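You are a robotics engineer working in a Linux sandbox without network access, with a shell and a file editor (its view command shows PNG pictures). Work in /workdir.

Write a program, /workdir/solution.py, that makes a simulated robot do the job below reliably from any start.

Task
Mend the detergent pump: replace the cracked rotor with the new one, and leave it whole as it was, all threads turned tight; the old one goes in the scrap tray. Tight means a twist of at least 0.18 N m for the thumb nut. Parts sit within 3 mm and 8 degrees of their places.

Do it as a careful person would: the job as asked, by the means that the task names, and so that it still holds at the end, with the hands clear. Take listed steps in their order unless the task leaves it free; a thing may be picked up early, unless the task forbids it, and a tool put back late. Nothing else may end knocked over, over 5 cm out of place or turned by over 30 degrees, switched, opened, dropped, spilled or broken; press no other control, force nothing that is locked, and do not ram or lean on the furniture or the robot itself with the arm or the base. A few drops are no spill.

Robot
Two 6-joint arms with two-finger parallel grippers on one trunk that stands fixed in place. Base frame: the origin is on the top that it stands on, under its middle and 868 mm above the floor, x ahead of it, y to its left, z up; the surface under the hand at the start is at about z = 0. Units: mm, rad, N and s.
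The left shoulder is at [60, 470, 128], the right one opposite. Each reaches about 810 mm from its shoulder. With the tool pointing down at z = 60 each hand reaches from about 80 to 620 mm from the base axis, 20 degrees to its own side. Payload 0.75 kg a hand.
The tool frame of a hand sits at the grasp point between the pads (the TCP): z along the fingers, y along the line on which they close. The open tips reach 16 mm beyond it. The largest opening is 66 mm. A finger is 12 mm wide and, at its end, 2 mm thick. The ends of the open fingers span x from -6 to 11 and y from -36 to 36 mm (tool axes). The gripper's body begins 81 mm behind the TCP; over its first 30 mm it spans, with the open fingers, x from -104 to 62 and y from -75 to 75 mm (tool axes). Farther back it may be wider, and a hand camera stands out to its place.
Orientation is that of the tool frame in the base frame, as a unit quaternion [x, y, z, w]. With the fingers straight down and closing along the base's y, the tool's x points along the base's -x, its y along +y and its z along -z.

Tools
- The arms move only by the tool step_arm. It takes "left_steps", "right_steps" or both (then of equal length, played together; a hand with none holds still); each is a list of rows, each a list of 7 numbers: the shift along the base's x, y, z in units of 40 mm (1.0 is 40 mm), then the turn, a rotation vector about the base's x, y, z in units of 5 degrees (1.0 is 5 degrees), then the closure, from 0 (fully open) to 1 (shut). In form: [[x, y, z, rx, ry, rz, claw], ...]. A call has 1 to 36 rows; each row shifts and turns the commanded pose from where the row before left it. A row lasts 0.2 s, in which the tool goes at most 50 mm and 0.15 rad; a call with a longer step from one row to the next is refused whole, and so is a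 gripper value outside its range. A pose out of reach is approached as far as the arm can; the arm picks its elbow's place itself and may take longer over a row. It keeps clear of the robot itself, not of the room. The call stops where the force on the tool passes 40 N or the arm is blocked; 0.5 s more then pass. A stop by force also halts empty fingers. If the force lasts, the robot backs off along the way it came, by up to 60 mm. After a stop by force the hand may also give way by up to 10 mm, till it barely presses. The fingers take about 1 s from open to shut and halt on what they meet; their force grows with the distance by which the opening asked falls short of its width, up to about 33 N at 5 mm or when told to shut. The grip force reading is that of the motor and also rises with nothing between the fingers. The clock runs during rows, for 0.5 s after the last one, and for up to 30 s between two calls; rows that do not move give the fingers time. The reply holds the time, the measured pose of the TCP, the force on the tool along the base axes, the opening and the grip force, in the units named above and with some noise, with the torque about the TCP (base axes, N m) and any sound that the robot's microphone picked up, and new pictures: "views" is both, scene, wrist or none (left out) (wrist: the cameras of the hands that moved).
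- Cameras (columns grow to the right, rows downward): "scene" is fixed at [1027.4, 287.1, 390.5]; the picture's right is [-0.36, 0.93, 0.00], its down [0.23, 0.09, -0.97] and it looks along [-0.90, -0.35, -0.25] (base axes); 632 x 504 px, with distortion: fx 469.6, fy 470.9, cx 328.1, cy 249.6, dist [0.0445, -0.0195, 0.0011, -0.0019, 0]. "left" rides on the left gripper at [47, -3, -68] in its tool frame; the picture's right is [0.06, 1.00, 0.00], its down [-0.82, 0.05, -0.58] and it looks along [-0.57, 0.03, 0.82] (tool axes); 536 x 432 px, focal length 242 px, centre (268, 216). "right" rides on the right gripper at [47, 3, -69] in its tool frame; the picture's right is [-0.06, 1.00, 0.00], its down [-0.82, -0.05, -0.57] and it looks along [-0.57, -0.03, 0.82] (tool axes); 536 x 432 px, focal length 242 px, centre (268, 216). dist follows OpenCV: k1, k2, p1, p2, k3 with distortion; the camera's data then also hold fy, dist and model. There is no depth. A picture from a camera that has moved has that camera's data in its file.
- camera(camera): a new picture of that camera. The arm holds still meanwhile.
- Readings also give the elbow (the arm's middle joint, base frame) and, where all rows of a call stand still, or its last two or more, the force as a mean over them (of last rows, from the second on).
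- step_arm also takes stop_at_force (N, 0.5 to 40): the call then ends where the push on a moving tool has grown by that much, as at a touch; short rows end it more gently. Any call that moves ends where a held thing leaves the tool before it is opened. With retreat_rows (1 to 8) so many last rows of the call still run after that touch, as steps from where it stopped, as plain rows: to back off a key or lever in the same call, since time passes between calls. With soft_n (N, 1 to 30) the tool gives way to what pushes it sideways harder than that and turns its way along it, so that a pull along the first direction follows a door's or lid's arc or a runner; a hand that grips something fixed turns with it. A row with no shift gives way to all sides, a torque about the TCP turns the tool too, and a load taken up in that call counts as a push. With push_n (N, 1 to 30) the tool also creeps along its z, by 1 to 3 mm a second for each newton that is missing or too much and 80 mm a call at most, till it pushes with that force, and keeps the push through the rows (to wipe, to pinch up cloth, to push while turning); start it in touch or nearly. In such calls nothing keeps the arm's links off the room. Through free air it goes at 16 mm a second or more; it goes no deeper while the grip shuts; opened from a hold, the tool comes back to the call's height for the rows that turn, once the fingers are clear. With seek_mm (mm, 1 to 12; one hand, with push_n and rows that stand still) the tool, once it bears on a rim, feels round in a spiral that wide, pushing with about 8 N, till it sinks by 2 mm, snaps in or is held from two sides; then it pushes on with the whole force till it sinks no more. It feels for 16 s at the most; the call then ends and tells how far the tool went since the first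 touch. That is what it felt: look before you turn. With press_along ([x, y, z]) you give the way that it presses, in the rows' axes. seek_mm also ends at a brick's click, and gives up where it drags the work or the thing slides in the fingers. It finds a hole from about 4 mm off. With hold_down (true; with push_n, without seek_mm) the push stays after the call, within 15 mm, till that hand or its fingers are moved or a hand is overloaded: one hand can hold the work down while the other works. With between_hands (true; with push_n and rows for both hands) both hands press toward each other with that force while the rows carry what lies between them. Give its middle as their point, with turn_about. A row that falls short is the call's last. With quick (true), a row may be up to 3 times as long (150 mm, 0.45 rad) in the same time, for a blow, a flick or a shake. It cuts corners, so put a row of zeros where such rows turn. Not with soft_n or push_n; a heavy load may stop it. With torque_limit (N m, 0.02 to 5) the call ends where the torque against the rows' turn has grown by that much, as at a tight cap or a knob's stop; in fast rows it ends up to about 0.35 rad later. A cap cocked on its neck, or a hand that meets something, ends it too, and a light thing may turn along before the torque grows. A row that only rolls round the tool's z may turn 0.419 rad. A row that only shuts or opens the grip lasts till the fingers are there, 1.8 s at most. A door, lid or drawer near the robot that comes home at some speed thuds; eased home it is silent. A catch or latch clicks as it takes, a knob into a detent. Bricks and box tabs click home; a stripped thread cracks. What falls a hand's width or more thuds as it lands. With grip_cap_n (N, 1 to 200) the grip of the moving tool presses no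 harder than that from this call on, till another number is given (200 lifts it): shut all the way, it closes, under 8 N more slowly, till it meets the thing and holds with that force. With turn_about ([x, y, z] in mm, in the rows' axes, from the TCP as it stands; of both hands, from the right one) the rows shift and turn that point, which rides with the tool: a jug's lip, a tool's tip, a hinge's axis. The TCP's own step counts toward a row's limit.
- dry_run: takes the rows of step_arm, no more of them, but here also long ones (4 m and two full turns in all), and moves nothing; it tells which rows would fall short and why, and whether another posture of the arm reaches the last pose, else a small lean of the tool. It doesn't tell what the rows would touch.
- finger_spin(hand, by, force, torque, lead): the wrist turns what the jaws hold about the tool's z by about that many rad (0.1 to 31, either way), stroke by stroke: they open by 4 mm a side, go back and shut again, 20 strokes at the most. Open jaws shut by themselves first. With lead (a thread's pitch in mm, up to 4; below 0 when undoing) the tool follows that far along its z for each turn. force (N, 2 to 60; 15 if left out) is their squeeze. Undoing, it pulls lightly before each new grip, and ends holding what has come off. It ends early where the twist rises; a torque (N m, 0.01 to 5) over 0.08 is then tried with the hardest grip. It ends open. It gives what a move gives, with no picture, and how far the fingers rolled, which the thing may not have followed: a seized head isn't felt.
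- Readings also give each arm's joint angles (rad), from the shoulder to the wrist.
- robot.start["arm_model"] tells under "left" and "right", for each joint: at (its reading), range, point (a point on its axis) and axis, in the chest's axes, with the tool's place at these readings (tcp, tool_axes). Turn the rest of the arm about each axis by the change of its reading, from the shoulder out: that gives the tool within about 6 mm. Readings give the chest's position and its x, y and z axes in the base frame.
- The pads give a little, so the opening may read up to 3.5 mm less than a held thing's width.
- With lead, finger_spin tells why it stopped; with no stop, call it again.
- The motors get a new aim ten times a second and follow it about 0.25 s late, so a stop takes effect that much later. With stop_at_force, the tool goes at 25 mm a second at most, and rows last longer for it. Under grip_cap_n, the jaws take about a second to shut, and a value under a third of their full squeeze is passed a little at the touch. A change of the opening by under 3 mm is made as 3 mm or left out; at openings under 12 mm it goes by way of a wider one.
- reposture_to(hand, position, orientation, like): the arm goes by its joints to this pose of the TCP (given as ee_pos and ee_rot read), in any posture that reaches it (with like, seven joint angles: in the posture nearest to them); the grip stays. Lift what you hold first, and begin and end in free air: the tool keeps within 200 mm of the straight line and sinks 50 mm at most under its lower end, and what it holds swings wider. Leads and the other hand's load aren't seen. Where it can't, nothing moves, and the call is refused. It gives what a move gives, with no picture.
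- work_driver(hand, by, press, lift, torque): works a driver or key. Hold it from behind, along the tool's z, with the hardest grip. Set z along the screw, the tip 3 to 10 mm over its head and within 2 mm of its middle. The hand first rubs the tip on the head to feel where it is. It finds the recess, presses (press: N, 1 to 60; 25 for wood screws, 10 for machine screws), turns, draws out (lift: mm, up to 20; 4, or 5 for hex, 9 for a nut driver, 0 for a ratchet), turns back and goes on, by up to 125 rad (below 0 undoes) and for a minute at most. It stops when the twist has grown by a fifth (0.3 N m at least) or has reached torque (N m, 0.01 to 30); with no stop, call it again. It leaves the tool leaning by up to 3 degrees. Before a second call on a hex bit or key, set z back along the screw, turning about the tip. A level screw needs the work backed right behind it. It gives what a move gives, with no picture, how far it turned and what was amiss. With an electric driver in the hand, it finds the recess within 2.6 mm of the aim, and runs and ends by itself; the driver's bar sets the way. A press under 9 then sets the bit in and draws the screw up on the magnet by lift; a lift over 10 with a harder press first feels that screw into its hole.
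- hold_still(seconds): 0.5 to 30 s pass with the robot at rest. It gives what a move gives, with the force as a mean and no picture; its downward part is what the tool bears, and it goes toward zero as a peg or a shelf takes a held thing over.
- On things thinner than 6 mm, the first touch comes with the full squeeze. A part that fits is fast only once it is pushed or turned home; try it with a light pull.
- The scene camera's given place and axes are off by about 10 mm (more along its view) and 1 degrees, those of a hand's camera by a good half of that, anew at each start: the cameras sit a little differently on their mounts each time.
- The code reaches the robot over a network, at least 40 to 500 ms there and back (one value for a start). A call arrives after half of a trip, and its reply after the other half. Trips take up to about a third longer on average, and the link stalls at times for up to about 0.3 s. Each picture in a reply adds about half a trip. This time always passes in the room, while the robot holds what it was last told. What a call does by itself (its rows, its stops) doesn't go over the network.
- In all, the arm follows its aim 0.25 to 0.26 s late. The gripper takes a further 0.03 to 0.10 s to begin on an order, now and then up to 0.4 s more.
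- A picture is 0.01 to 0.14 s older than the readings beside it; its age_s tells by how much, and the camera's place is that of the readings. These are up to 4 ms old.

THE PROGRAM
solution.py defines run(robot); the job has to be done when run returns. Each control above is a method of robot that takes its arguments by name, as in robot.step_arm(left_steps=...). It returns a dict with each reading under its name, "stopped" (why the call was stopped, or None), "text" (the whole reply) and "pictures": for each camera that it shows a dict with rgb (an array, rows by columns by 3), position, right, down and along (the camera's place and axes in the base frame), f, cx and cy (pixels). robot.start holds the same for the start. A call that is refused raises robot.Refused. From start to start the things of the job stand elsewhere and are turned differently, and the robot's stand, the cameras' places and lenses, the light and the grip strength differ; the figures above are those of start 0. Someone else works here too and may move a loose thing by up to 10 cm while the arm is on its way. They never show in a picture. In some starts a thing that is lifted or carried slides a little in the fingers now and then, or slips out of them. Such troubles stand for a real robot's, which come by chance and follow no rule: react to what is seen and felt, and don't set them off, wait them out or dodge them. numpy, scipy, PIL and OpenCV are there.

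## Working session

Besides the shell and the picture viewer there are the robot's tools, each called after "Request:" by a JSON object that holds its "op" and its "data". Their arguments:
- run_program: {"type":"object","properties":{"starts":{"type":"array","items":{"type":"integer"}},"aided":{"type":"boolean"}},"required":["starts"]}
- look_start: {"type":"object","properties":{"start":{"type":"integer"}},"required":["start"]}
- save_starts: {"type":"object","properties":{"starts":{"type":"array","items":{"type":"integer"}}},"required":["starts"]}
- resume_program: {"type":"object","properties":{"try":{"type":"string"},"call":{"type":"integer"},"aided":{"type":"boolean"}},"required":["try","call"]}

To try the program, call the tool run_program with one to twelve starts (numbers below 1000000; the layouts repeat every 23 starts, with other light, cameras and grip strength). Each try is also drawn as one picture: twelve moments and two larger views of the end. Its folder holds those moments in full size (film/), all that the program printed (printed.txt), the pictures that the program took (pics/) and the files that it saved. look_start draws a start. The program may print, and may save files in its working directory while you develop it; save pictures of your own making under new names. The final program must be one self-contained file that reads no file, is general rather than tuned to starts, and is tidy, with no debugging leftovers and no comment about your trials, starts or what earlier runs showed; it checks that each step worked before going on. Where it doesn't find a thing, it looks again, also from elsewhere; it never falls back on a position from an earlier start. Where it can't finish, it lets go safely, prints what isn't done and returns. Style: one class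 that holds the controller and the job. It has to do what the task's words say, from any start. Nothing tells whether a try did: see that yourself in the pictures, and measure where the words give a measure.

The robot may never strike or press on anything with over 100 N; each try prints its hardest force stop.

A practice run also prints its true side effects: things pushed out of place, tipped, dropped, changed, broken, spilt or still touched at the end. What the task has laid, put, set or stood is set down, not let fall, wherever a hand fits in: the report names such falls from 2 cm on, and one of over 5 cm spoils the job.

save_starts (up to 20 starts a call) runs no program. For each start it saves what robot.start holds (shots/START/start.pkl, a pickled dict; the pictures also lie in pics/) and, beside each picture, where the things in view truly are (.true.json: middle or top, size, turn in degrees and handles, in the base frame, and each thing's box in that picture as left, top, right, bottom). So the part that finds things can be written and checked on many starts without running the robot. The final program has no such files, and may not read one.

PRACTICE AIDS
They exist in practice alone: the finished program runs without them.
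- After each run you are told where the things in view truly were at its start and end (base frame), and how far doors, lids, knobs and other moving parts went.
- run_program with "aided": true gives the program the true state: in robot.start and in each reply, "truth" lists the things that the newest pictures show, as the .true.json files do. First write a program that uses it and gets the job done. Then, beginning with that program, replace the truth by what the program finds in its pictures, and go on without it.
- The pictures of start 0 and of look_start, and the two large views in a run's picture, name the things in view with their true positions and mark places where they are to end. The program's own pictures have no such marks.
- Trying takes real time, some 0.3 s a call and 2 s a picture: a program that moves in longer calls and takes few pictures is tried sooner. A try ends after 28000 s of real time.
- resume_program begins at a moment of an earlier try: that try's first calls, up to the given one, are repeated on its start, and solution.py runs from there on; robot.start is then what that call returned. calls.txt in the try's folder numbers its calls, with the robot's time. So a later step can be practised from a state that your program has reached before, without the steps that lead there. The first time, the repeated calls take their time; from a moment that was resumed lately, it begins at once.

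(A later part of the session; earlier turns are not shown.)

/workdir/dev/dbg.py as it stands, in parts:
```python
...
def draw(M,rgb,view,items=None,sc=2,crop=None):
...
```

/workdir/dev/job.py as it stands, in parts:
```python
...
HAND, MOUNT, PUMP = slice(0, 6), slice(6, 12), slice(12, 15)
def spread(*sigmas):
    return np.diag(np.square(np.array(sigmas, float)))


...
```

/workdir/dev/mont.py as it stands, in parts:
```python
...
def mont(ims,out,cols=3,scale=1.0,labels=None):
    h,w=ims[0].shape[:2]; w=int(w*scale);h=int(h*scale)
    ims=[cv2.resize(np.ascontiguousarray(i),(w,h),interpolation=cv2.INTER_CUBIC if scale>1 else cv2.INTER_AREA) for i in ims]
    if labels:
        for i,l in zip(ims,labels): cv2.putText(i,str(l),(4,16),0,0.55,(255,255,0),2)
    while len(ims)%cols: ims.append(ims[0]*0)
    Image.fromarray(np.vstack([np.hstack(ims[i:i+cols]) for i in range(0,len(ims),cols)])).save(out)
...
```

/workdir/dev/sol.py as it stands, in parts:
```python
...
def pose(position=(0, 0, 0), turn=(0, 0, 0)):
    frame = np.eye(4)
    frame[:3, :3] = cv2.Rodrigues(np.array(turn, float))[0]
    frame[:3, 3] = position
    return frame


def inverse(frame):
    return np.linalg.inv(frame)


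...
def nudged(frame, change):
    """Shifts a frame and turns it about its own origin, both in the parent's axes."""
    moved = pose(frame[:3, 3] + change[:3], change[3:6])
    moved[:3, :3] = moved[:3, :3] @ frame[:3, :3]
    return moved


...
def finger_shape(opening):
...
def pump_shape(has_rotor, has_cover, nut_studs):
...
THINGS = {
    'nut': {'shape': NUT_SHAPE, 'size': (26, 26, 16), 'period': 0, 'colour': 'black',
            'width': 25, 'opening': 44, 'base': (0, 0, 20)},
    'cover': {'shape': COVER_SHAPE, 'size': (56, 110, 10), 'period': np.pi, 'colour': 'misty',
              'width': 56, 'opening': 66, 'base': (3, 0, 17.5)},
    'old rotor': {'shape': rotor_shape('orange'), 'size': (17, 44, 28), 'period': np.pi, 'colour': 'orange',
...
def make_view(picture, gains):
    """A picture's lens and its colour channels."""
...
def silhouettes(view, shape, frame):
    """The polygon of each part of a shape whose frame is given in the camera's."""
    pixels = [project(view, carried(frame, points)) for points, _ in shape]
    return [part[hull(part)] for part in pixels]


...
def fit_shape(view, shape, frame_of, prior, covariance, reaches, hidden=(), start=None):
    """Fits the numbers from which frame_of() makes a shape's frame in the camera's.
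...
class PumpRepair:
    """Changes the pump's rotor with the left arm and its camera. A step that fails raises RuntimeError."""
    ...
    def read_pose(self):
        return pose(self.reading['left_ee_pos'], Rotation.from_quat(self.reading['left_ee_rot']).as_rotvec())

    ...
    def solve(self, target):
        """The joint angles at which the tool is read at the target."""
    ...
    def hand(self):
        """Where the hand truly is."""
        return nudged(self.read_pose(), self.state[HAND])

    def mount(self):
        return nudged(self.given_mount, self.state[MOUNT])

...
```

```bash
cd /workdir && sed -n 420,760p dev/job.py; cat dev/build.py dev/dbg.py
```

```text
            self.travel(self.pump(z=160) @ pose(turn=(0, 0, yaw)) @ hand_at((ahead, 0, 0), 0))
            self.look()
        settled = self.doubt[HAND, 6:] @ np.linalg.solve(self.doubt[6:, 6:], self.doubt[6:, HAND])
        self.doubt[HAND, HAND] -= settled
        self.doubt[6:], self.doubt[:, 6:] = 0, 0
        self.doubt[6:, 6:] = np.eye(9) * 1e-10
        self.note('surveyed', self.state[PUMP], 'mount', self.state[6:9], np.degrees(self.state[9:12]))  #D
        for name in ('tray', 'new rotor'):
            self.loose.append((name, self.search(name)))

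    def obstacles(self):
        top = NUT_SEAT + 17 if self.nuts_on else 83
        boxes = [(self.pump(), (90, 120, 50)), (self.pump(), (24, 164, 8)), (self.pump(), (56, 110, top)),
                 (pose((*self.pivots[0, :2], 0)), (190, 190, 20)), (pose((*self.pivots[0, :2], 0)), (110, 110, 200))]
        return boxes + [(place, THINGS[name]['size']) for name, place in self.loose]

    def viewpoint(self, place, height=135):
        """A pose of the hand from which the camera looks down on a place."""
        return self.within_reach(self.outward(hand_at((*place[:2, 3], height), self.bearing(place)[1]), 15))

    def lookouts(self):
        shoulder = pose((*self.pivots[0, :2], 0))
        return [shoulder @ pose(turn=(0, 0, np.radians(angle))) @ hand_at((radius, 0, 270), 0)
                for radius, angle in LOOKOUTS]

    def search(self, name, near=None):
        """Finds a thing: from above its last place, then from ever farther away."""
        near = self.pump() if near is None else near
        for target in [self.viewpoint(near, 250)] + self.lookouts():
            self.travel(target, tolerance=20)
            for place in self.detect(self.look(), name):
                self.travel(self.viewpoint(place))
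                place = self.remeasure(self.look(), name, place)
                if place is not None:
                    self.note('found', name, self.show(place))  #D
                    return place
        raise RuntimeError(f'the {name} was not found')

    def locate(self, name):
        """Looks afresh for a thing and takes it off the list of those that lie about."""
        known = [index for index, (other, _) in enumerate(self.loose) if other == name]
        if not known:
            return self.search(name)
        last = self.loose.pop(known[0])[1]
        self.travel(self.viewpoint(last))
        place = self.remeasure(self.look(), name, last)
        return self.search(name, last) if place is None else place

    def free_spot(self, name):
        """A place near the pump where a thing can be set down and picked up again, seen to be empty."""
        boxes, refused = self.obstacles(), []
        spots = [self.pump() @ pose((x, y, 0), (0, 0, yaw)) for x in range(-180, 151, 15) for y in range(-210, 211, 15)
                 for yaw in ((0, np.pi / 2) if name == 'cover' else (0,))]
        for spot in sorted(spots, key=lambda spot: np.linalg.norm(spot[:2, 3] - self.pump()[:2, 3])):
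            if not 190 < self.bearing(spot)[0] < 500:
                continue
            if clearance(carried(spot, footprint(name)), boxes + refused) < 32 or self.best_hold(name, spot)[1] < 14:
                continue
            self.travel(self.viewpoint(spot, 170))
            if self.is_bare(self.look(), carried(spot, footprint(name, 12))):
                self.note('spot for', name, self.show(spot))  #D
                return spot
            refused.append((spot, (1, 1, 1)))
            if len(refused) > 8:
                break
        raise RuntimeError(f'there is no room for the {name}')

    # ------------------------------------------------------------ handling

    def nominal_hold(self, name, turn=0.0):
        return hand_at(THINGS[name]['base'], 0) @ pose(turn=(0, 0, turn))

    def room_for(self, name, target, boxes):
        """The clearance of the open hand at a target; none if the arm can't get there."""
        if not self.reaches(target):
            return -np.inf
        return clearance(carried(target, hand_points(THINGS[name]['opening'])), boxes)

    def best_hold(self, name, place):
        """The hold on a thing that leaves the hand most room and faces the pump, and that room."""
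        boxes, options = self.obstacles(), []
        for turn in np.arange(0, 2 * np.pi - 0.1, np.pi if name == 'cover' else np.pi / 6):
            hold = self.nominal_hold(name, turn)
            target = place @ inverse(hold)
            room = self.room_for(name, target, boxes)
            toward = (self.pump()[:3, 3] - place[:3, 3]) @ -target[:3, 0]
            askew = abs(np.sin(turn)) if 'rotor' in name else 0
            options.append((min(room, 15) - 6 * askew + np.tanh(toward / 100), room, hold))
        _, room, hold = max(options, key=lambda option: option[0])
        return hold, room

    def grip(self, name, place, hold, force=200):
        """Comes down over a thing whose place is known, and closes the fingers on it."""
        self.move(place @ inverse(hold), tolerance=0.9, pace=8)
        self.set_fingers(0, force)
        if abs(self.reading['left_width'] - THINGS[name]['width']) > 3:
            raise RuntimeError(f'the fingers missed the {name}')
        self.held, self.hold = name, inverse(self.hand()) @ place
        self.hold[1, 3] = 0

    def release(self):
        name, self.held = self.held, None
        self.set_fingers(THINGS[name]['opening'])

    def pick_up(self, name):
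        """Takes a thing from the table, looking again on the way down in case it has been moved."""
        place = self.locate(name)
        hold, room = self.best_hold(name, place)
        self.note('pick', name, self.show(place), 'room', room)  #D
        if room < 2:
            raise RuntimeError(f'the hand has no room at the {name}')
        self.set_fingers(THINGS[name]['opening'])
        for height in (45, THINGS[name]['size'][2] - THINGS[name]['base'][2] + 24):
            self.travel(raised(place @ inverse(hold), height), tolerance=2)
            last, place = place, self.remeasure(self.look(), name, place)
            if place is None:
                self.loose.append((name, last))
                raise RuntimeError(f'the {name} has been moved')
        self.grip(name, place, hold)
        self.rise(25)
        self.look()

    def target_for(self, place, turns=(0, np.pi)):
        """The hand's pose that puts the held thing at a place, turned by the one of turns that suits best."""
        boxes = self.obstacles()
        targets = [place @ pose(turn=(0, 0, turn)) @ inverse(self.hold) for turn in turns]
        return max(targets, key=lambda target: min(self.room_for(self.held, target, boxes), 15)
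                   - abs(self.joints_for(target)[5] - self.joints[5]))

    def set_down(self, place):
        name = self.held
        turns = (0, np.pi) if name == 'cover' else np.arange(0, 2 * np.pi, np.pi / 6)
        place = self.target_for(place, turns) @ self.hold
        self.travel(raised(place @ inverse(self.hold), 35))
        self.look()
        self.move(raised(place @ inverse(self.hold), 9), tolerance=2, pace=10)
        self.look()
        if self.touch(raised(place @ inverse(self.hold), -1.5), depth=2) > 7:
            raise RuntimeError(f'something lies under the {name}')
        self.touch(self.hand())
        self.release()
        self.loose.append((name, place))
        self.rise(40)

    def line_up(self, place, height):
        """Brings the held thing exactly over a place on the pump."""
        self.travel(raised(place @ inverse(self.hold), height + 22))
        self.look()
        for _ in range(4):
            self.move(raised(place @ inverse(self.hold), height), tolerance=0.7, pace=8)
            self.look()
            miss = gap(self.hand() @ self.hold, raised(place, height))
            self.note('  lined up', miss[:3], np.degrees(miss[3:]))  #D
            if np.linalg.norm(miss * (1, 1, 0.2, 20, 20, 20)) < 0.9:
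                break

    def insert(self, place, height, slack=1.2):
        """Lowers the held thing from a height onto its seat, feeling for the fit where it catches."""
        target = place @ inverse(self.hold)
        left = height
        for _ in range(12):
            step = max(left - 4, -0.5)
            now = self.touch(raised(target, step), depth=1)
            if now > step + 1.5:
                now = self.wiggle(raised(target, now), depth=5, size=1.5)
            if now < slack:
                return
            if now > left - 0.7:
                now = self.wiggle(raised(target, now), depth=7, size=3)
                if now > left - 0.7:
                    break
            left = now
        raise RuntimeError(f'the {self.held} does not go home')

    # ------------------------------------------------------------ the thumb nuts

    def nut_height(self, view, stud):
        """How far the nut on a stud stands above its seat, or None if it is not there."""
        guess = self.pump(stud, NUT_SEAT + self.nuts_on[stud])
        place, good, share = self.measure(view, 'nut', guess, spread(0.15, 0.15, 3, 0.003, 0.003, 1e-3), (8, 5, 3, 2))
        return place[2, 3] - NUT_SEAT if good > 20 and share > 0.55 else None

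    def take_nut(self, stud, roll, force):
        """Grips the nut on a stud with the last joint at roll."""
        def target():
            return self.rolled(self.pump(stud, NUT_SEAT + self.nuts_on[stud]) @ inverse(self.nominal_hold('nut')), roll)

        self.move(target(), tolerance=3)
        height = self.nut_height(self.look(), stud)
        if height is None:
            raise RuntimeError('a nut is not on its stud')
        self.nuts_on[stud] = height
        self.grip('nut', target() @ self.nominal_hold('nut'), self.nominal_hold('nut'), force)
        self.note('  nut', stud, 'height', height)  #D

    def turn_nut(self, stud, angle, depth=0.0, **options):
        """Turns the held nut along its thread; returns how far the wrist went."""
        before = self.joints[5]
        if depth:
            self.drive(self.rest + self.pressing(depth))
        advance = PITCH * angle / (2 * np.pi)
        self.rest = self.rest + np.linalg.solve(self.forward(self.joints)[1], (0, 0, advance, 0, 0, 0))
        self.rest[5] += angle
        self.drive(self.rest + self.pressing(depth), **options)
        self.nuts_on[stud] += PITCH * (self.joints[5] - before) / (2 * np.pi)
        self.note('  turned', self.joints[5] - before, 'of', angle, 'T', self.reading['left_ft_torque'], 'F', self.reading['left_contact_force'], 'w', self.reading['left_width'], self.show(self.hand()))  #D
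        return self.joints[5] - before

    def nut_is_free(self):
        """Tries the held nut with a light pull."""
        rest, height = self.rest, self.hand()[2, 3]
        self.drive(rest + self.pressing(-11), pace=5)
        self.drive(self.command)
        self.drive(self.command)
        self.note('  pull: rise', self.hand()[2, 3] - height, 'F', self.reading['left_contact_force'], self.reading.get('left_mean force'))  #D
        if self.reading['left_contact_force'][2] > -5.5:
            self.rest = self.command
            return True
        self.drive(rest, pace=5)
        return False

    def remove_nut(self, stud):
        spot = self.free_spot('nut')
        self.set_fingers(THINGS['nut']['opening'])
        self.travel(self.rolled(self.pump(stud, NUT_SEAT + 28) @ inverse(self.nominal_hold('nut')), -ROLL_RANGE), 2)
        self.look()
        for _ in range(14):
            self.take_nut(stud, -ROLL_RANGE, 25)
            self.turn_nut(stud, 2 * ROLL_RANGE)
            if self.nuts_on[stud] > 3.5 and self.nut_is_free():
                break
            self.release()
        else:
            raise RuntimeError('a nut does not come off')
        del self.nuts_on[stud]
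        self.rise(8)
        self.set_fingers(0)
        self.set_down(spot)

    def fit_nut(self, stud):
        self.pick_up('nut')
        seat = self.rolled(self.pump(stud, NUT_SEAT) @ inverse(self.nominal_hold('nut')), ROLL_RANGE)
        place = seat @ self.nominal_hold('nut')
        self.hold = self.hold @ pose(turn=(0, 0, -heading(inverse(self.nominal_hold('nut')) @ self.hold)))
        self.line_up(place, 13)
        self.insert(raised(place, 6), 7, slack=1.5)
        self.nuts_on[stud] = (self.hand() @ self.hold)[2, 3] - NUT_SEAT
        self.touch(self.hand(), depth=0)
        self.turn_nut(stud, -2 * ROLL_RANGE, depth=5, torque_limit=0.25)
        self.look()  #D
        self.nut_is_free()  #D
        for _ in range(12):
            self.release()
            self.take_nut(stud, ROLL_RANGE, 25)
            slow = self.nuts_on[stud] < 1.6
            self.turn_nut(stud, -2 * ROLL_RANGE, depth=3, roll_pace=0.2 if slow else 0.41, torque_limit=0.2)
            if self.reading['stopped']:
                break
        for _ in range(6):  #D
            self.turn_nut(stud, -0.04)  #D
        self.release()
        self.note('final nut height', self.nut_height(self.look(), stud))  #D
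        self.rise(30)

    # ------------------------------------------------------------ the cover and the rotors

    def lift_off(self, name, place, height):
        """Takes a part straight up off the pump."""
        turns = (0, np.pi)
        hold = min((self.nominal_hold(name, turn) for turn in turns),
                   key=lambda hold: abs(self.joints_for(place @ inverse(hold))[5]))
        self.set_fingers(THINGS[name]['opening'])
        self.travel(raised(place @ inverse(hold), 50))
        self.look()
        self.move(raised(place @ inverse(hold), 22), tolerance=1.5)
        self.look()
        self.grip(name, place, hold)
        for step in (6, 13, height):
            self.touch(raised(place @ inverse(hold), step), pace=5)

    def remove_cover(self):
        spot = self.free_spot('cover')
        self.lift_off('cover', self.pump(z=COVER_SEAT), 26)
        self.has_cover = False
        self.look()
        self.set_down(spot)

    def scrap_rotor(self):
        tray = self.locate('tray')
        self.loose.append(('tray', tray))
        self.lift_off('old rotor', self.pump(z=ROTOR_SEAT), 22)
        self.has_rotor = False
        self.look()
        self.set_down(raised(tray, TRAY_FLOOR))

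    def fit_rotor(self):
        self.pick_up('new rotor')
        place = self.target_for(self.pump(z=ROTOR_SEAT)) @ self.hold
        self.line_up(place, 16)
        self.insert(place, 16)
        self.look()  #D
        self.release()
        self.has_rotor = True
        self.rise(25)
        self.measure(self.look(), 'new rotor', place, spread(1, 1, 3, .02, .02, .1))  #D

    def fit_cover(self):
        self.pick_up('cover')
        place = self.target_for(self.pump(z=COVER_SEAT)) @ self.hold
        self.travel(raised(place @ inverse(self.hold), 45) @ pose((-55, 0, 0)))
        self.look()
        self.line_up(place, 22)
        self.insert(place, 22)
        self.look()  #D
        self.release()
        self.has_cover = True
        self.rise(25)
        self.look()  #D

    def work(self):
        self.survey()
        for stud in STUDS:
            self.remove_nut(stud)
        self.remove_cover()
        self.scrap_rotor()
        self.fit_rotor()
        self.fit_cover()
        for stud in STUDS:
            self.fit_nut(stud)
        self.travel(self.viewpoint(self.pump(), 220))
        self.look()  #D


def run(robot):
    job = PumpRepair(robot)  #D
    try:  #D
        job.work()  #D
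    except Exception:  #D
        import traceback; job.note(traceback.format_exc()); print(traceback.format_exc().strip().split('\n')[-1])  #D
    import pickle; pickle.dump(dict(log=job.log, start={k: v for k, v in robot.start.items() if k != 'pictures'}, mount=job.given_mount, gains=job.gains), open('log.pkl', 'wb'))  #D
    PumpRepair(robot).work()  #R
import sys,re
final=len(sys.argv)>1 and sys.argv[1]=='final'
out=[]
for l in (open('/workdir/dev/vis.py').read()+open('/workdir/dev/job.py').read()).split('\n'):
    if l.endswith('#D'):
        if not final: out.append(l)
    elif l.endswith('#R'):
        if final: out.append(l[:-2].rstrip())
    else: out.append(l)
s='\n'.join(out)
if final:
    s=re.sub(r'\n\n\n(    [#d])',r'\n\n\1',s)
open('/workdir/solution.py','w').write(s)
if not final: open('/workdir/dev/sol.py','w').write(s)
import sys; sys.path.insert(0,'/workdir/dev')
import pickle, numpy as np, cv2
from mont import mont
np.set_printoptions(suppress=True,linewidth=180,precision=2)
def draw(M,rgb,view,items=None,sc=2,crop=None):
    im=cv2.resize(rgb,None,fx=sc,fy=sc,interpolation=cv2.INTER_CUBIC)
    P=lambda p:tuple(int(round((a+.5)*sc-.5)) for a in p)
    for shape,frame,hidden,*_ in (items if items is not None else view['debug'][-1:]):
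        for poly in M.silhouettes(view,[s for s in shape if s[1]],frame):
            for p in poly[::3]: pass
        s,e,n,vis=M.match_shape(view,shape,frame,hidden,2)
        for pts,ch in shape:
            if ch:
                for p in M.outline(view,pts,frame)[1]: cv2.circle(im,P(p),0 if sc<3 else 1,(255,0,0),-1)
        u=M.project(view,M.carried(frame,s)); r=np.abs(((u-e)*n).sum(1))
        for p,rr in zip(u,r): cv2.circle(im,P(p),1,(0,255,0) if rr<.7 else (255,255,0),-1)
    if crop:
        c=M.project(view,frame[None,:3,3])[0]*sc
        im=cv2.getRectSubPix(im,(crop*sc,crop*sc),(float(round(c[0])),float(round(c[1]))))
    return im
```

```bash
cd /workdir && ls runs/012_start6 runs/012_start6/pics | head -60; grep -v move runs/012_start6/notes.txt | cut -c1-200 | tail -25
```

```text
runs/012_start6:
calls.txt
film
film.png
log.pkl
notes.txt
pics
printed.txt
solution.py

runs/012_start6/pics:
000_left.json
000_left.png
000_right.json
000_right.png
000_scene.json
000_scene.png
002_left.json
002_left.png
005_left.json
005_left.png
007_left.json
007_left.png
010_left.json
010_left.png
012_left.json
012_left.png
015_left.json
015_left.png
017_left.json
017_left.png
020_left.json
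020_left.png
022_left.json
022_left.png
025_left.json
025_left.png
027_left.json
027_left.png
030_left.json
030_left.png
032_left.json
032_left.png
035_left.json
035_left.png
037_left.json
037_left.png
040_left.json
040_left.png
042_left.json
042_left.png
045_left.json
045_left.png
047_left.json
047_left.png
050_left.json
050_left.png
052_left.json
052_left.png
060_left.json
  38   63.8     measure new rotor [ -86.7  -167.42    0.04    0.     -0.01   -3.92] 13 0.45
  38   63.8     measure new rotor [ -88.12 -164.38    0.      0.      0.     30.19] 11 0.41
  38   63.8     measure new rotor [ -90.09 -166.23    0.02   -0.      0.     76.91] 8 0.35
  40   67.3     pump 0 0. err [-1.56  5.82  2.15] [ 0.78  0.29 -0.76] hand [ -88.45 -183.75  137.35   -0.59   -0.13  -89.15]
  40   67.3     measure new rotor [ -89.21 -154.61    0.03    0.02    0.01  -54.11] 48 1.
  40   67.3 found new rotor [ -89.21 -154.61    0.03    0.02    0.01  -54.11]
  42   71.1     pump 40 0.83 err [ 1.18  9.55 -1.1 ] [ 0.55 -0.4  -0.77] hand [118.02  -7.98 165.    -0.05  -0.53 -51.52]
  42   71.1     bare 1. 4030
  42   71.1 spot for nut [105.   0.   0.  -0.   0.   0.]
  44   73.8     fingers 44 -> 44. 0.1
  48   80.3     pump 94 0.54 err [ 6.24 12.94  0.38] [-0.35  0.36 -0.73] hand [  6.74 -38.25 124.28  -0.86   0.83 124.01]
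  50   82.6     pump 74 0.44 err [ 5.88 13.92  1.13] [-0.65  0.23 -0.68] hand [ -1.22 -40.8   94.93  -0.26  -0.21 121.24]
  50   82.6     measure nut [ -0.05 -42.04  74.25   0.01  -0.01   0.  ] 7 0.1
  50   82.6 Traceback (most recent call last):
  File "solution.py", line 1061, in run
    job.work()  #D
    ~~~~~~~~^^
  File "solution.py", line 1047, in work
    ~~~~~~~~~~~~~~~^^^^^^
    self.take_nut(stud, -ROLL_RANGE, 25)
    ~~~~~~~~~~~~~^^^^^^^^^^^^^^^^^^^^^^^
  File "solution.py", line 915, in take_nut
    raise RuntimeError('a nut is not on its stud')
RuntimeError: a nut is not on its stud
```

```bash
cd /workdir && grep -v move runs/012_start6/notes.txt | cut -c1-200 | head -60; cat dev/t1.py dev/t2.py dev/mont.py; cat runs/012_start6/printed.txt | head
```

```text
   2    2.9 camera [-0.93 -3.08  6.68] [ 0.21  0.11 -0.19] 0.92
   2    2.9     pump 140 0.89 err [ 0.01 -0.    3.55] [2.79 0.72 0.02] hand [ 63.85  59.85 273.55   2.74   0.28 -50.13]
   4    6.5     pump 8 0.09 err [0.23 0.59 3.06] [ 2.91  0.73 -0.8 ] hand [ 47.97   1.82 155.66   0.79   0.46  -1.14]
   6    9.8     pump 157 0.93 err [1.95 1.58 2.28] [1.66 0.1  2.21] hand [  6.63  22.39 159.58  -1.08  -0.66  82.2 ]
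   8   13.7     pump 39 0.26 err [2.01 0.88 2.21] [1.49 0.34 3.88] hand [  2.59 -40.02 156.21   0.3    0.26 -84.33]
  10   16.9     pump 185 0.88 err [3.23 3.16 2.18] [ 0.29  0.21 -0.57] hand [  -8.9    -1.46  160.18   -1.87    0.22 -169.12]
  12   20.3     pump 214 0.96 err [2.97 3.54 2.26] [ 0.11  0.12 -0.42] hand [  0.72   0.42 158.66   0.35  -0.23 -39.96]
  12   20.3 surveyed [173.19 224.99   0.07] mount [-1.01 -3.01  6.57] [ 0.23  0.2  -0.16]
  14   23.3     pump 146 0.91 err [3.93 4.   2.13] [ 0.11  0.05 -0.56] hand [  6.17 -14.69 248.63   0.37  -0.01 -69.32]
  14   23.3     measure tray [-82.65  12.06   0.05   0.    -0.   -56.77] 4 0.1
  14   23.3     measure tray [-65.73   9.2   -0.03   0.     0.    -5.14] 4 0.12
  14   23.3     measure tray [-78.13  12.97  -0.01  -0.     0.    24.61] 3 0.09
  14   23.3     measure tray [-93.77  10.67   0.     0.    -0.    88.9 ] 7 0.11
  16   26.0     pump 135 0.85 err [0.96 4.79 1.44] [ 0.81  0.78 -1.  ] hand [ 65.91  64.51 271.14   0.56   0.36 -49.39]
  16   26.0     measure tray [-69.39  25.22  -0.     0.     0.   -22.11] 4 0.14
  16   26.0     measure tray [-63.62  37.92   0.    -0.     0.    -2.17] 21 0.62
  16   26.0     measure tray [-71.89  18.47  -0.01   0.    -0.    39.45] 2 0.06
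  16   26.0     measure tray [-74.42  16.85  -0.02   0.    -0.   121.97] 2 0.07
  16   26.0     measure tray [294.46 265.5    0.06   0.    -0.   -89.65] 11 0.21
  16   26.0     measure tray [285.01 255.15  -0.02  -0.     0.    -0.67] 8 0.14
  16   26.0     measure tray [307.42 245.31   0.05  -0.     0.    58.1 ] 6 0.11
  16   26.0     measure tray [294.25 259.51   0.12   0.    -0.01  90.62] 13 0.24
  18   29.2     pump 39 0.21 err [-0.4   4.09  2.23] [ 1.36  0.21 -1.82] hand [-64.15  21.89 136.63   0.41  -0.58 -82.74]
  18   29.2     measure tray [-68.59  46.45  -0.14  -0.01   0.01  -2.36] 50 0.54
  20   32.9     pump 0 0. err [0.96 4.79 1.44] [ 0.81  0.78 -1.  ] hand [  98.61 -143.97  265.04    0.93    0.39  -64.22]
  22   36.0     pump 39 0.31 err [3.85 3.59 8.24] [ 0.79  0.51 -0.69] hand [-89.3  -81.54 277.54  -0.09  -0.25 -88.61]
  24   40.5     pump 0 0. err [0.96 4.79 1.44] [ 0.81  0.78 -1.  ] hand [272.54  49.12 269.64   0.12   0.22 -28.89]
  26   43.8     pump 0 0. err [0.96 4.79 1.44] [ 0.81  0.78 -1.  ] hand [150.63 212.06 273.44  -0.08  -0.44  -8.68]
  28   47.3     pump 99 0.8 err [-2.78  2.93  4.33] [-0.23  0.51 -0.96] hand [-43.32 101.22 273.23  -0.97  -0.32 -68.94]
  28   47.3     measure tray [-80.12  38.82   0.02   0.    -0.    -2.4 ] 30 0.54
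  28   47.3     measure tray [-87.23  48.78   0.01   0.     0.    41.04] 7 0.11
  28   47.3     measure tray [-89.7   47.99  -0.39   0.01   0.01  87.48] 74 1.
  28   47.3     measure tray [-89.11  44.81   0.05   0.     0.   128.84] 11 0.18
  30   50.4     pump 37 0.21 err [-2.15  2.7   5.15] [-0.63  0.24 -1.34] hand [-88.3   34.92 132.65   0.26  -0.31 -88.67]
  30   50.4     measure tray [-92.09  54.66   0.25   0.02  -0.    87.47] 119 1.
  30   50.4 found tray [-92.09  54.66   0.25   0.02  -0.    87.47]
  32   53.4     pump 43 0.26 err [-5.04  3.45  3.5 ] [ 0.15  0.93 -0.62] hand [  5.08 -13.56 246.8    0.82   0.76 -69.12]
  34   56.1     pump 137 0.84 err [-1.56  5.82  2.15] [ 0.78  0.29 -0.76] hand [ 70.03  66.14 268.75   0.9   -0.34 -48.9 ]
  34   56.1     measure new rotor [ -71.01 -163.53   -0.11   -0.     -0.01  -51.85] 21 0.84
  34   56.1     measure new rotor [ -71.03 -163.49   -0.1    -0.     -0.01  -51.35] 19 0.79
  34   56.1     measure new rotor [ -75.47 -163.08    0.01    0.      0.     49.25] 12 0.36
  34   56.1     measure new rotor [ -70.98 -163.47   -0.11   -0.     -0.01  127.56] 21 0.84
  34   56.1     measure new rotor [289.52 112.09   0.03  -0.     0.   -64.57] 7 0.44
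  34   56.1     measure new rotor [279.85 106.38   0.01  -0.     0.   -17.88] 10 0.67
  34   56.1     measure new rotor [292.89 107.71   0.05   0.     0.    31.29] 10 0.71
  34   56.1     measure new rotor [290.61 107.49   0.05  -0.     0.    34.39] 7 0.54
  36   60.3     pump 0 0. err [-1.56  5.82  2.15] [ 0.78  0.29 -0.76] hand [ -72.22 -177.23  132.55    0.48    0.07  -86.88]
  36   60.3     measure new rotor [ -73.39 -161.12   -0.13   -0.     -0.01  -51.77] 5 0.11
  38   63.8     pump 0 0. err [-1.56  5.82  2.15] [ 0.78  0.29 -0.76] hand [  98.5  -145.34  269.65   -0.12   -0.11  -64.22]
  38   63.8     measure new rotor [ -87.23 -167.25   -0.11    0.01    0.    -54.05] 27 0.84
  38   63.8     measure new rotor [ -86.7  -167.42    0.04    0.     -0.01   -3.92] 13 0.45
  38   63.8     measure new rotor [ -88.12 -164.38    0.      0.      0.     30.19] 11 0.41
  38   63.8     measure new rotor [ -90.09 -166.23    0.02   -0.      0.     76.91] 8 0.35
  40   67.3     pump 0 0. err [-1.56  5.82  2.15] [ 0.78  0.29 -0.76] hand [ -88.45 -183.75  137.35   -0.59   -0.13  -89.15]
  40   67.3     measure new rotor [ -89.21 -154.61    0.03    0.02    0.01  -54.11] 48 1.
  40   67.3 found new rotor [ -89.21 -154.61    0.03    0.02    0.01  -54.11]
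  42   71.1     pump 40 0.83 err [ 1.18  9.55 -1.1 ] [ 0.55 -0.4  -0.77] hand [118.02  -7.98 165.    -0.05  -0.53 -51.52]
  42   71.1     bare 1. 4030
  42   71.1 spot for nut [105.   0.   0.  -0.   0.   0.]
  44   73.8     fingers 44 -> 44. 0.1
from dbg import *
import sol as M; from sol import *
import os; os.chdir('/tmp')
class Fake:
    def __init__(s,st): s.start=pickle.load(open(f'/workdir/shots/{st}/start.pkl','rb'))
    def step_arm(s,left_steps,**k):
        r=np.array(left_steps); print(len(r),r[0],r[-1],r[:,:6].sum(0)*[40,40,40,5,5,5]); return s.start
j=PumpRepair(Fake(4)); print(j.joints,j.command,j.lag*1000,j.given_mount)
for y in(0,1,-1,-2.9): print(j.joints_for(hand_at((270,220,100),y)))
print(j.joints_for(j.rolled(hand_at((270,220,100),0),2.85)))
j.drive(j.joints_for(hand_at((270,220,100),1.5))); j.drive(j.joints_for(hand_at((270,220,100),-3.5)));j.drive(j.joints_for(hand_at((470,-100,30),-3.5)))
print(j.pressing(10)*1000, j.nominal_hold('cover'), heading(hand_at((0,0,0),.3)), heading(pose(turn=(0,0,.3))))
from dbg import *
from sol import *
class Fake:
    def __init__(s,st): s.start=pickle.load(open(f'/workdir/shots/{st}/start.pkl','rb'))
j=PumpRepair(Fake(4))
rng=np.array(j.robot.start['arm_model']['left']['range'])[JOINTS]
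for z in(20,60,135,170,200,250,270,320):
    ok=[]
    for r in range(60,760,10):
        try:
            q=j.joints_for(hand_at((60+r*.7071,470-r*.7071,z),0))
            if ((q>rng[:,0])&(q<rng[:,1])).all(): ok.append(r)
        except RuntimeError: pass
    print(z,min(ok),max(ok))
for p in LOOKOUTS: print(p,np.hypot(p[0]-60,p[1]-470))
import sys,pickle,numpy as np,cv2
from PIL import Image
def mont(ims,out,cols=3,scale=1.0,labels=None):
    h,w=ims[0].shape[:2]; w=int(w*scale);h=int(h*scale)
    ims=[cv2.resize(np.ascontiguousarray(i),(w,h),interpolation=cv2.INTER_CUBIC if scale>1 else cv2.INTER_AREA) for i in ims]
    if labels:
        for i,l in zip(ims,labels): cv2.putText(i,str(l),(4,16),0,0.55,(255,255,0),2)
    while len(ims)%cols: ims.append(ims[0]*0)
    Image.fromarray(np.vstack([np.hstack(ims[i:i+cols]) for i in range(0,len(ims),cols)])).save(out)
def pics(log):
    return [(i,c,p) for i,d in enumerate(log) for c,p in (d.get('pictures') or {}).items()]
if __name__=='__main__':
    log=pickle.load(open(sys.argv[1]+'/log.pkl','rb'))
    P=[(i,c,p) for i,c,p in pics(log) if c=='left']
    if len(sys.argv)>2 and sys.argv[2]!='all':
        sel=eval(sys.argv[2]); P=[q for q in P if q[0] in sel]
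    cols=int(sys.argv[3]) if len(sys.argv)>3 else 3
    sc=float(sys.argv[4]) if len(sys.argv)>4 else 1
    mont([p['rgb'] for i,c,p in P],'/workdir/pics/m.png',cols,sc,[f"{i} {log[i]['tag']}" for i,c,p in P])
RuntimeError: a nut is not on its stud
```

```bash
cd /workdir && cat > dev/rep.py <<'EOF'
from dbg import *
import importlib, json, glob, os
import sol as M; from sol import *
from PIL import Image
class Run:
    def __init__(s,path):
        s.path=path if path.startswith('/') else '/workdir/runs/'+path
        s.d=pickle.load(open(s.path+'/log.pkl','rb')); s.log=s.d['log']
        s.start=dict(s.d['start']); s.start['pictures']={'left':s.pic(0)}
        s.off=s.d.get('offset',0)
    def pic(s,n):
        j=json.load(open(f'{s.path}/pics/{n:03d}_left.json'))
        p={k:(np.array(v) if isinstance(v,list) else v) for k,v in j.items()}
        p['rgb']=np.array(Image.open(f'{s.path}/pics/{n:03d}_left.png').convert('RGB')); return p
    def looks(s): return [i+1 for i,e in enumerate(s.log) if 'state' in e]
    def job(s,n,after=False):
        e=s.log[n-1]; j=PumpRepair(s); j.note=lambda *a:None
        j.reading=dict(e); j.reading['pictures']={'left':s.pic(n)}
        j.state=e['state_after' if after and 'state_after' in e else 'state'].copy(); j.doubt=e['doubt'].copy(); j.gains=s.d['gains']
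        j.has_rotor,j.has_cover,j.nuts_on=e['flags']; j.held,j.hold,j.loose=e['held'],e['hold'],e['loose']
        j.camera_known=j.pump_known=True; j.joints=j.solve(j.read_pose())
        v=make_view(j.reading['pictures']['left'],j.gains)
        v['hidden']=silhouettes(v,finger_shape(j.reading['left_width']),inverse(j.mount()))
        if j.held: v['hidden']+=silhouettes(v,THINGS[j.held]['shape'],inverse(j.mount())@j.hold)
        v['camera']=j.hand()@j.mount()
        return j,v
    def truth(s,n=None):
        t=s.d['start'].get('truth') if n is None else s.log[n-1].get('truth')
        return t
EOF
cat runs/012_start6/pics/002_left.json | head -40 | tr -d '\n ' ; echo; cd dev; python3 -c "
from rep import *
r=Run('012_start6'); print(r.looks()); print(r.truth())"
```

```text
{"position":[199.2,325.7,338.3],"right":[0.6669,0.7451,0.001],"down":[0.6076,-0.5445,0.5782],"along":[0.4314,-0.3849,-0.8159],"f":241.6,"cx":268.0,"cy":216.0,"age_s":0.021}
[2, 4, 6, 8, 10, 12, 14, 16, 18, 20, 22, 24, 26, 28, 30, 32, 34, 36, 38, 40, 42, 48, 50]
[{'name': 'new rotor', 'centre': [99.0, 55.0, 14.0], 'size': [44.0, 17.0, 28.0], 'yaw': -144.0, 'tilt': 0, 'foot_top_z': [0.0, 28.0]}, {'name': 'pump cover', 'centre': [170.0, 220.0, 69.0], 'size': [110.0, 56.0, 10.0], 'yaw': -90.0, 'tilt': 0, 'foot_top_z': [64.0, 74.0]}, {'name': 'thumb nut', 'centre': [170.0, 262.0, 82.0], 'size': [26.0, 26.0, 16.0], 'yaw': -90.0, 'tilt': 0, 'foot_top_z': [74.0, 90.0]}, {'name': 'thumb nut', 'centre': [170.0, 178.0, 82.0], 'size': [26.0, 26.0, 16.0], 'yaw': -90.0, 'tilt': 0, 'foot_top_z': [74.0, 90.0]}, {'name': 'cracked rotor', 'centre': [170.0, 220.0, 64.0], 'size': [44.0, 17.0, 28.0], 'yaw': -90.0, 'tilt': 0, 'foot_top_z': [50.0, 78.0]}, {'name': 'scrap tray', 'top': [81.0, 269.0, 4.0], 'size': [94.0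, 74.0], 'yaw': -92.0}, {'name': 'large wooden board', 'centre': [454.0, -413.0, 6.0], 'size': [574.0, 449.0, 12.0], 'yaw': -90.0, 'tilt': 0, 'foot_top_z': [0.0, 12.0]}, {'name': 'belt switch', 'centre': [409.0, 385.0, 73.0], 'handles': [[409.0, 385.0, 81.0]], 'moves': 'turns', 'axis': [0.0, 0.0, -1.0], 'pivot': [409.0, 385.0, 63.0], 'now': 0.0, 'shut_open': [0.0, 50.0]}, {'name': 'main switch', 'centre': [409.0, 446.0, 73.0], 'handles': [[409.0, 446.0, 81.0]], 'moves': 'turns', 'axis': [0.0, 0.0, -1.0], 'pivot': [409.0, 446.0, 63.0], 'now': 0.0, 'shut_open': [0.0, 90.0]}, {'name': 'fork', 'centre': [440.0, -271.0, 25.0], 'size': [171.0, 23.0, 20.0], 'yaw': 68.0, 'tilt': 4, 'foot_top_z': [12.0, 39.0]}, {'name': 'green wash button', 'centre': [409.0, 329.0, 68.0], 'handles': [[409.0, 329.0, 74.0]], 'moves': 'slides', 'axis': [0.0, 0.0, -1.0], 'now': -0.0, 'shut_open': [0.0, 4.0]}, {'name': 'red stop button', 'centre': [409.0, 287.0, 68.0], 'handles': [[409.0, 287.0, 74.0]], 'moves': 'slides', 'axis': [0.0, 0.0, -1.0], 'now': -0.0, 'shut_open': [0.0, 4.0]}, {'name': 'fork', 'centre': [491.0, -252.0, 22.0], 'size': [178.0, 24.0, 20.0], 'yaw': 144.0, 'tilt': 1, 'foot_top_z': [12.0, 32.0]}, {'name': 'scrap tray', 'centre': [81.0, 269.0, 13.0], 'size': [100.0, 80.0, 25.0], 'yaw': -92.0, 'tilt': 0, 'foot_top_z': [0.0, 25.0]}]
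```

```bash
cd /workdir/dev && cat > r1.py <<'EOF'
from rep import *
import sys
r=Run(sys.argv[1]); T={t['name']:t for t in r.truth()}
P=T['pump cover']['centre'][:2] if 'pump cover' in T else eval(sys.argv[2]); print(P)
mount=r.log[r.looks()[-1]-1]['state'][MOUNT]
ims=[];lab=[]; prev=np.zeros(6)
for n in r.looks():
    j,v=r.job(n); best=None
    read=j.read_pose()
    def frame_of(e): return inverse(nudged(read,e)@nudged(j.given_mount,mount))@pose((*P,0))
    shape=pump_shape(j.has_rotor,j.has_cover,j.nuts_on)
    for st in (prev,np.zeros(6)):
        f=fit_shape(v,shape,frame_of,np.zeros(6),spread(5,5,5,.08,.08,.08),(30,20,14,9,5,3,2),v['hidden'],start=st)
        if best is None or f[2]>best[0][2]: best=f,v['debug'][-1]
    e,C,good,share=best[0]
    if share>.7 and good>60: prev=e
    print(n,good,round(share,2),e[:3],np.degrees(e[3:]),'sd',np.sqrt(np.diag(C))[:3],'q',j.joints, 'F',np.array(j.reading['left_contact_force']))
    ims.append(draw(M,j.reading['pictures']['left']['rgb'],v,[best[1]],1)); lab.append(n)
mont(ims[:6]+ims[-3:],'/workdir/pics/m.png',3,1,lab[:6]+lab[-3:])
EOF
python3 r1.py 012_start6
```

```text
[170.0, 220.0]
2 145 0.94 [0.22 5.02 0.03] [-1.23  0.19 -4.82] sd [1.24 1.47 0.84] q [ 0.79 -0.36  1.79 -0.    1.7   0.  ] F [-0.2  0.2  0.3]Traceback (most recent call last):
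  File "/workdir/dev/r1.py", line 8, in <module>
    j,v=r.job(n); best=None
        ~~~~~^^^
  File "/workdir/dev/rep.py", line 18, in job
    j.reading=dict(e); j.reading['pictures']={'left':s.pic(n)}
                                                     ~~~~~^^^
  File "/workdir/dev/rep.py", line 12, in pic
    j=json.load(open(f'{s.path}/pics/{n:03d}_left.json'))
                ~~~~^^^^^^^^^^^^^^^^^^^^^^^^^^^^^^^^^^^^
FileNotFoundError: [Errno 2] No such file or directory: '/workdir/runs/012_start6/pics/004_left.json'
```

View /workdir/pics/m.png

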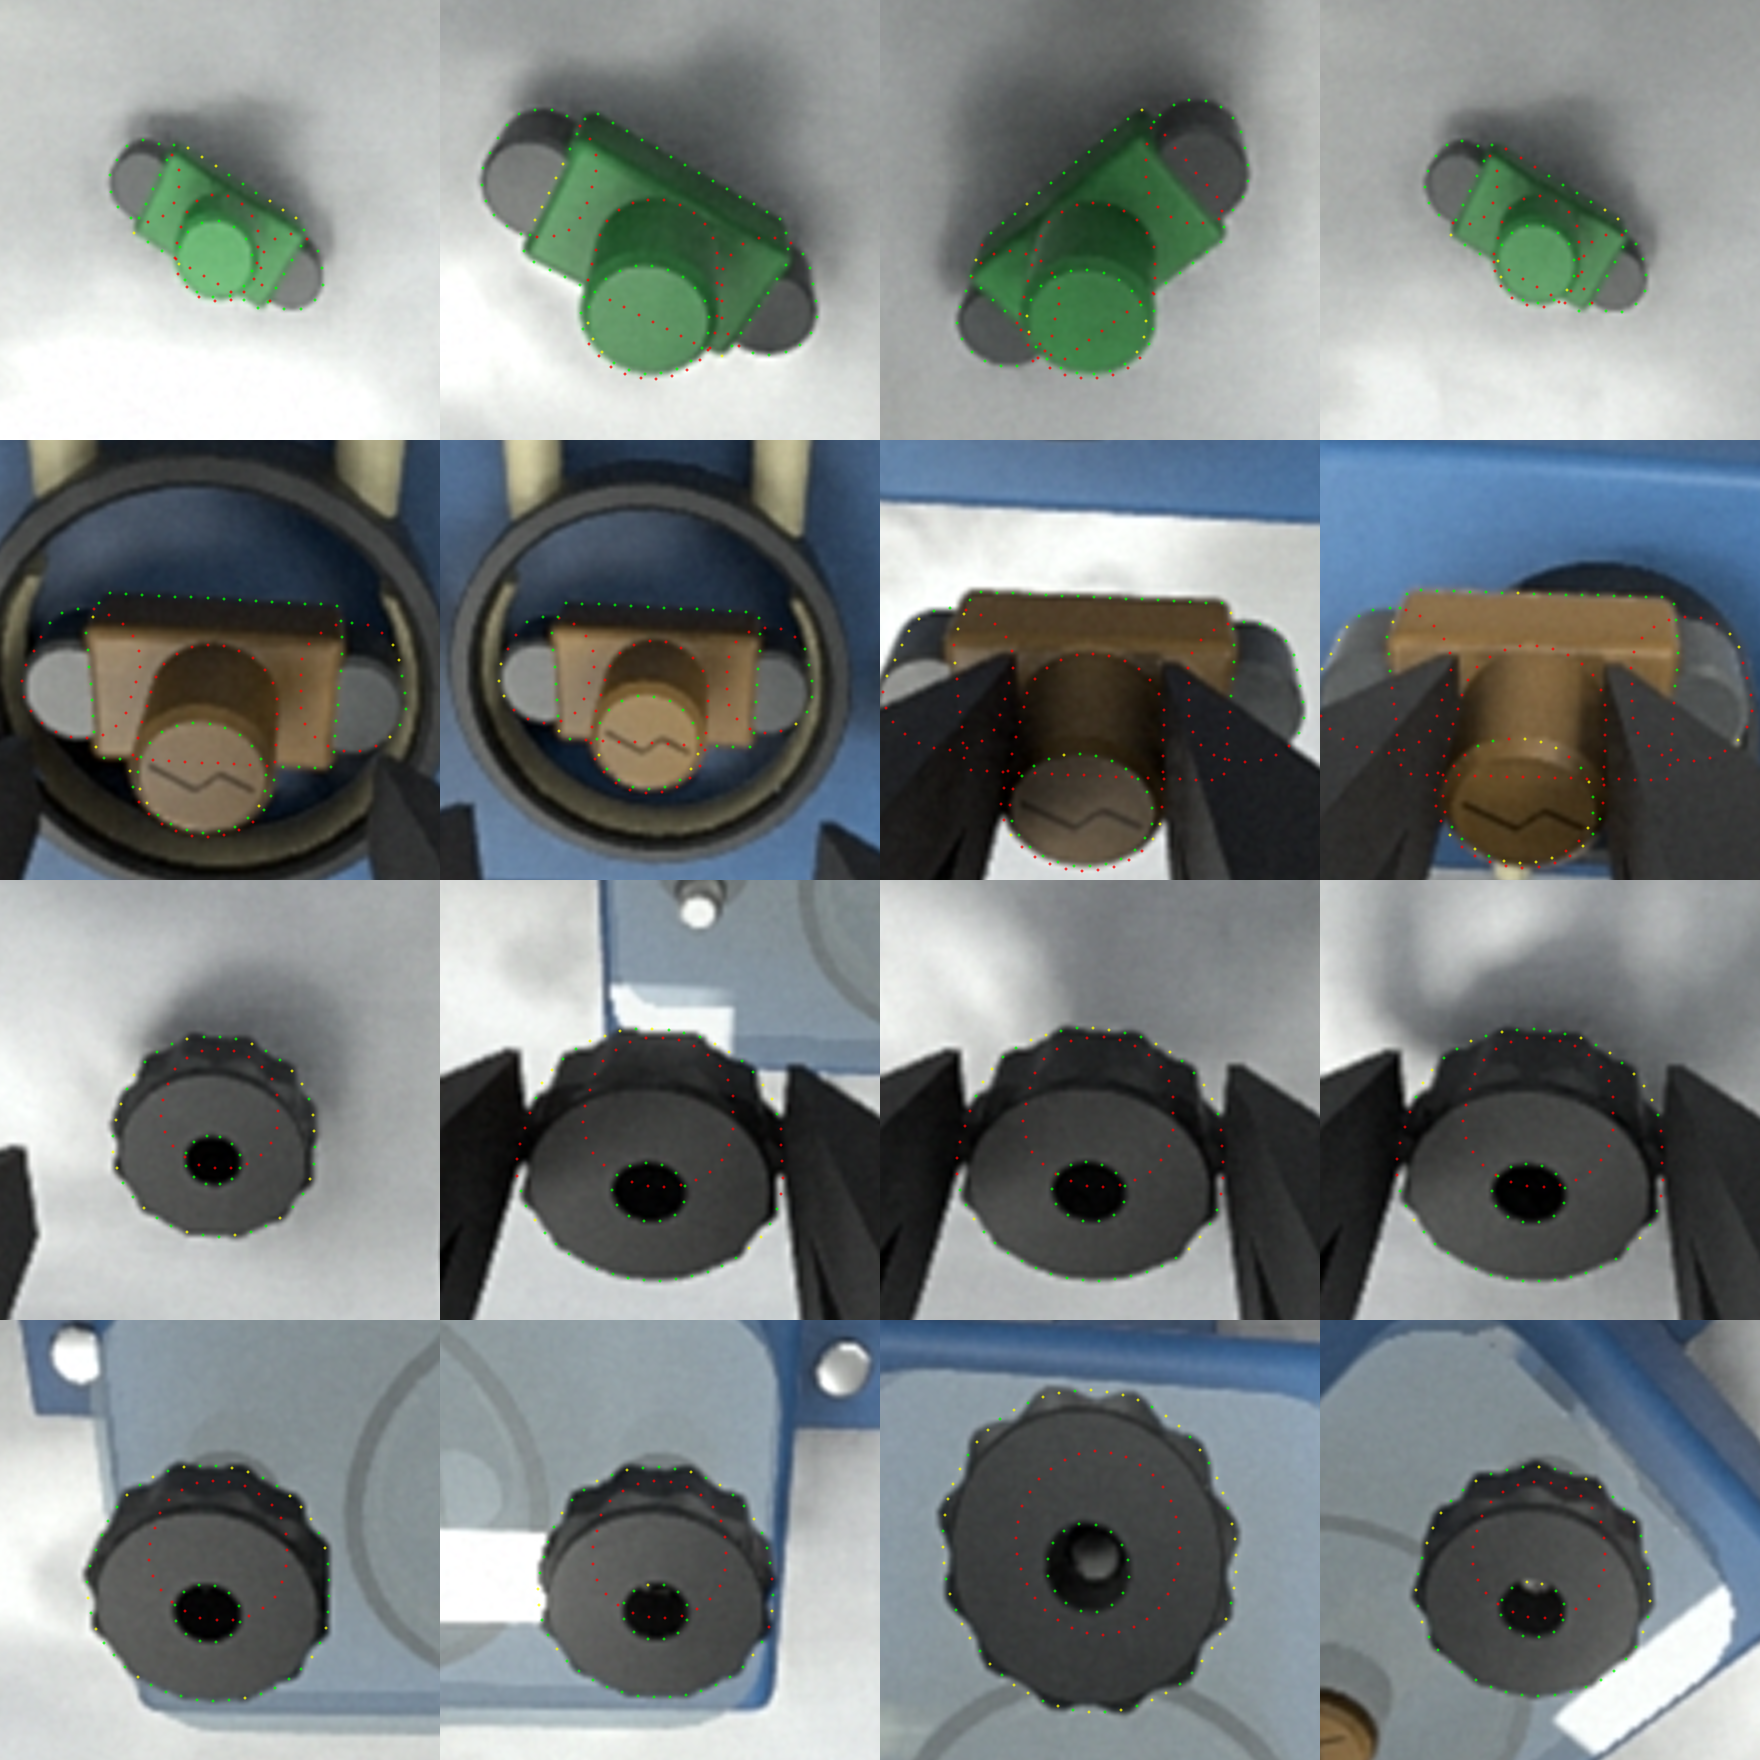

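```bash
cd /workdir && head -14 runs/012_start6/calls.txt | cut -c1-200; ls runs/012_start6/pics/*_left.png | wc -l; ls runs/012_start6/pics/*_left.png | xargs -n1 basename | tr '\n' ' '
```

```text
1 1.9 s step_arm
2 2.9 s step_arm
3 5.5 s step_arm
4 6.5 s step_arm
5 8.7 s step_arm
6 9.8 s step_arm
7 12.6 s step_arm
8 13.7 s step_arm
9 15.9 s step_arm
10 16.9 s step_arm
11 19.3 s step_arm
12 20.3 s step_arm
13 22.2 s step_arm
14 23.3 s step_arm
24
000_left.png 002_left.png 005_left.png 007_left.png 010_left.png 012_left.png 015_left.png 017_left.png 020_left.png 022_left.png 025_left.png 027_left.png 030_left.png 032_left.png 035_left.png 037_left.png 040_left.png 042_left.png 045_left.png 047_left.png 050_left.png 052_left.png 060_left.png 062_left.png 
```

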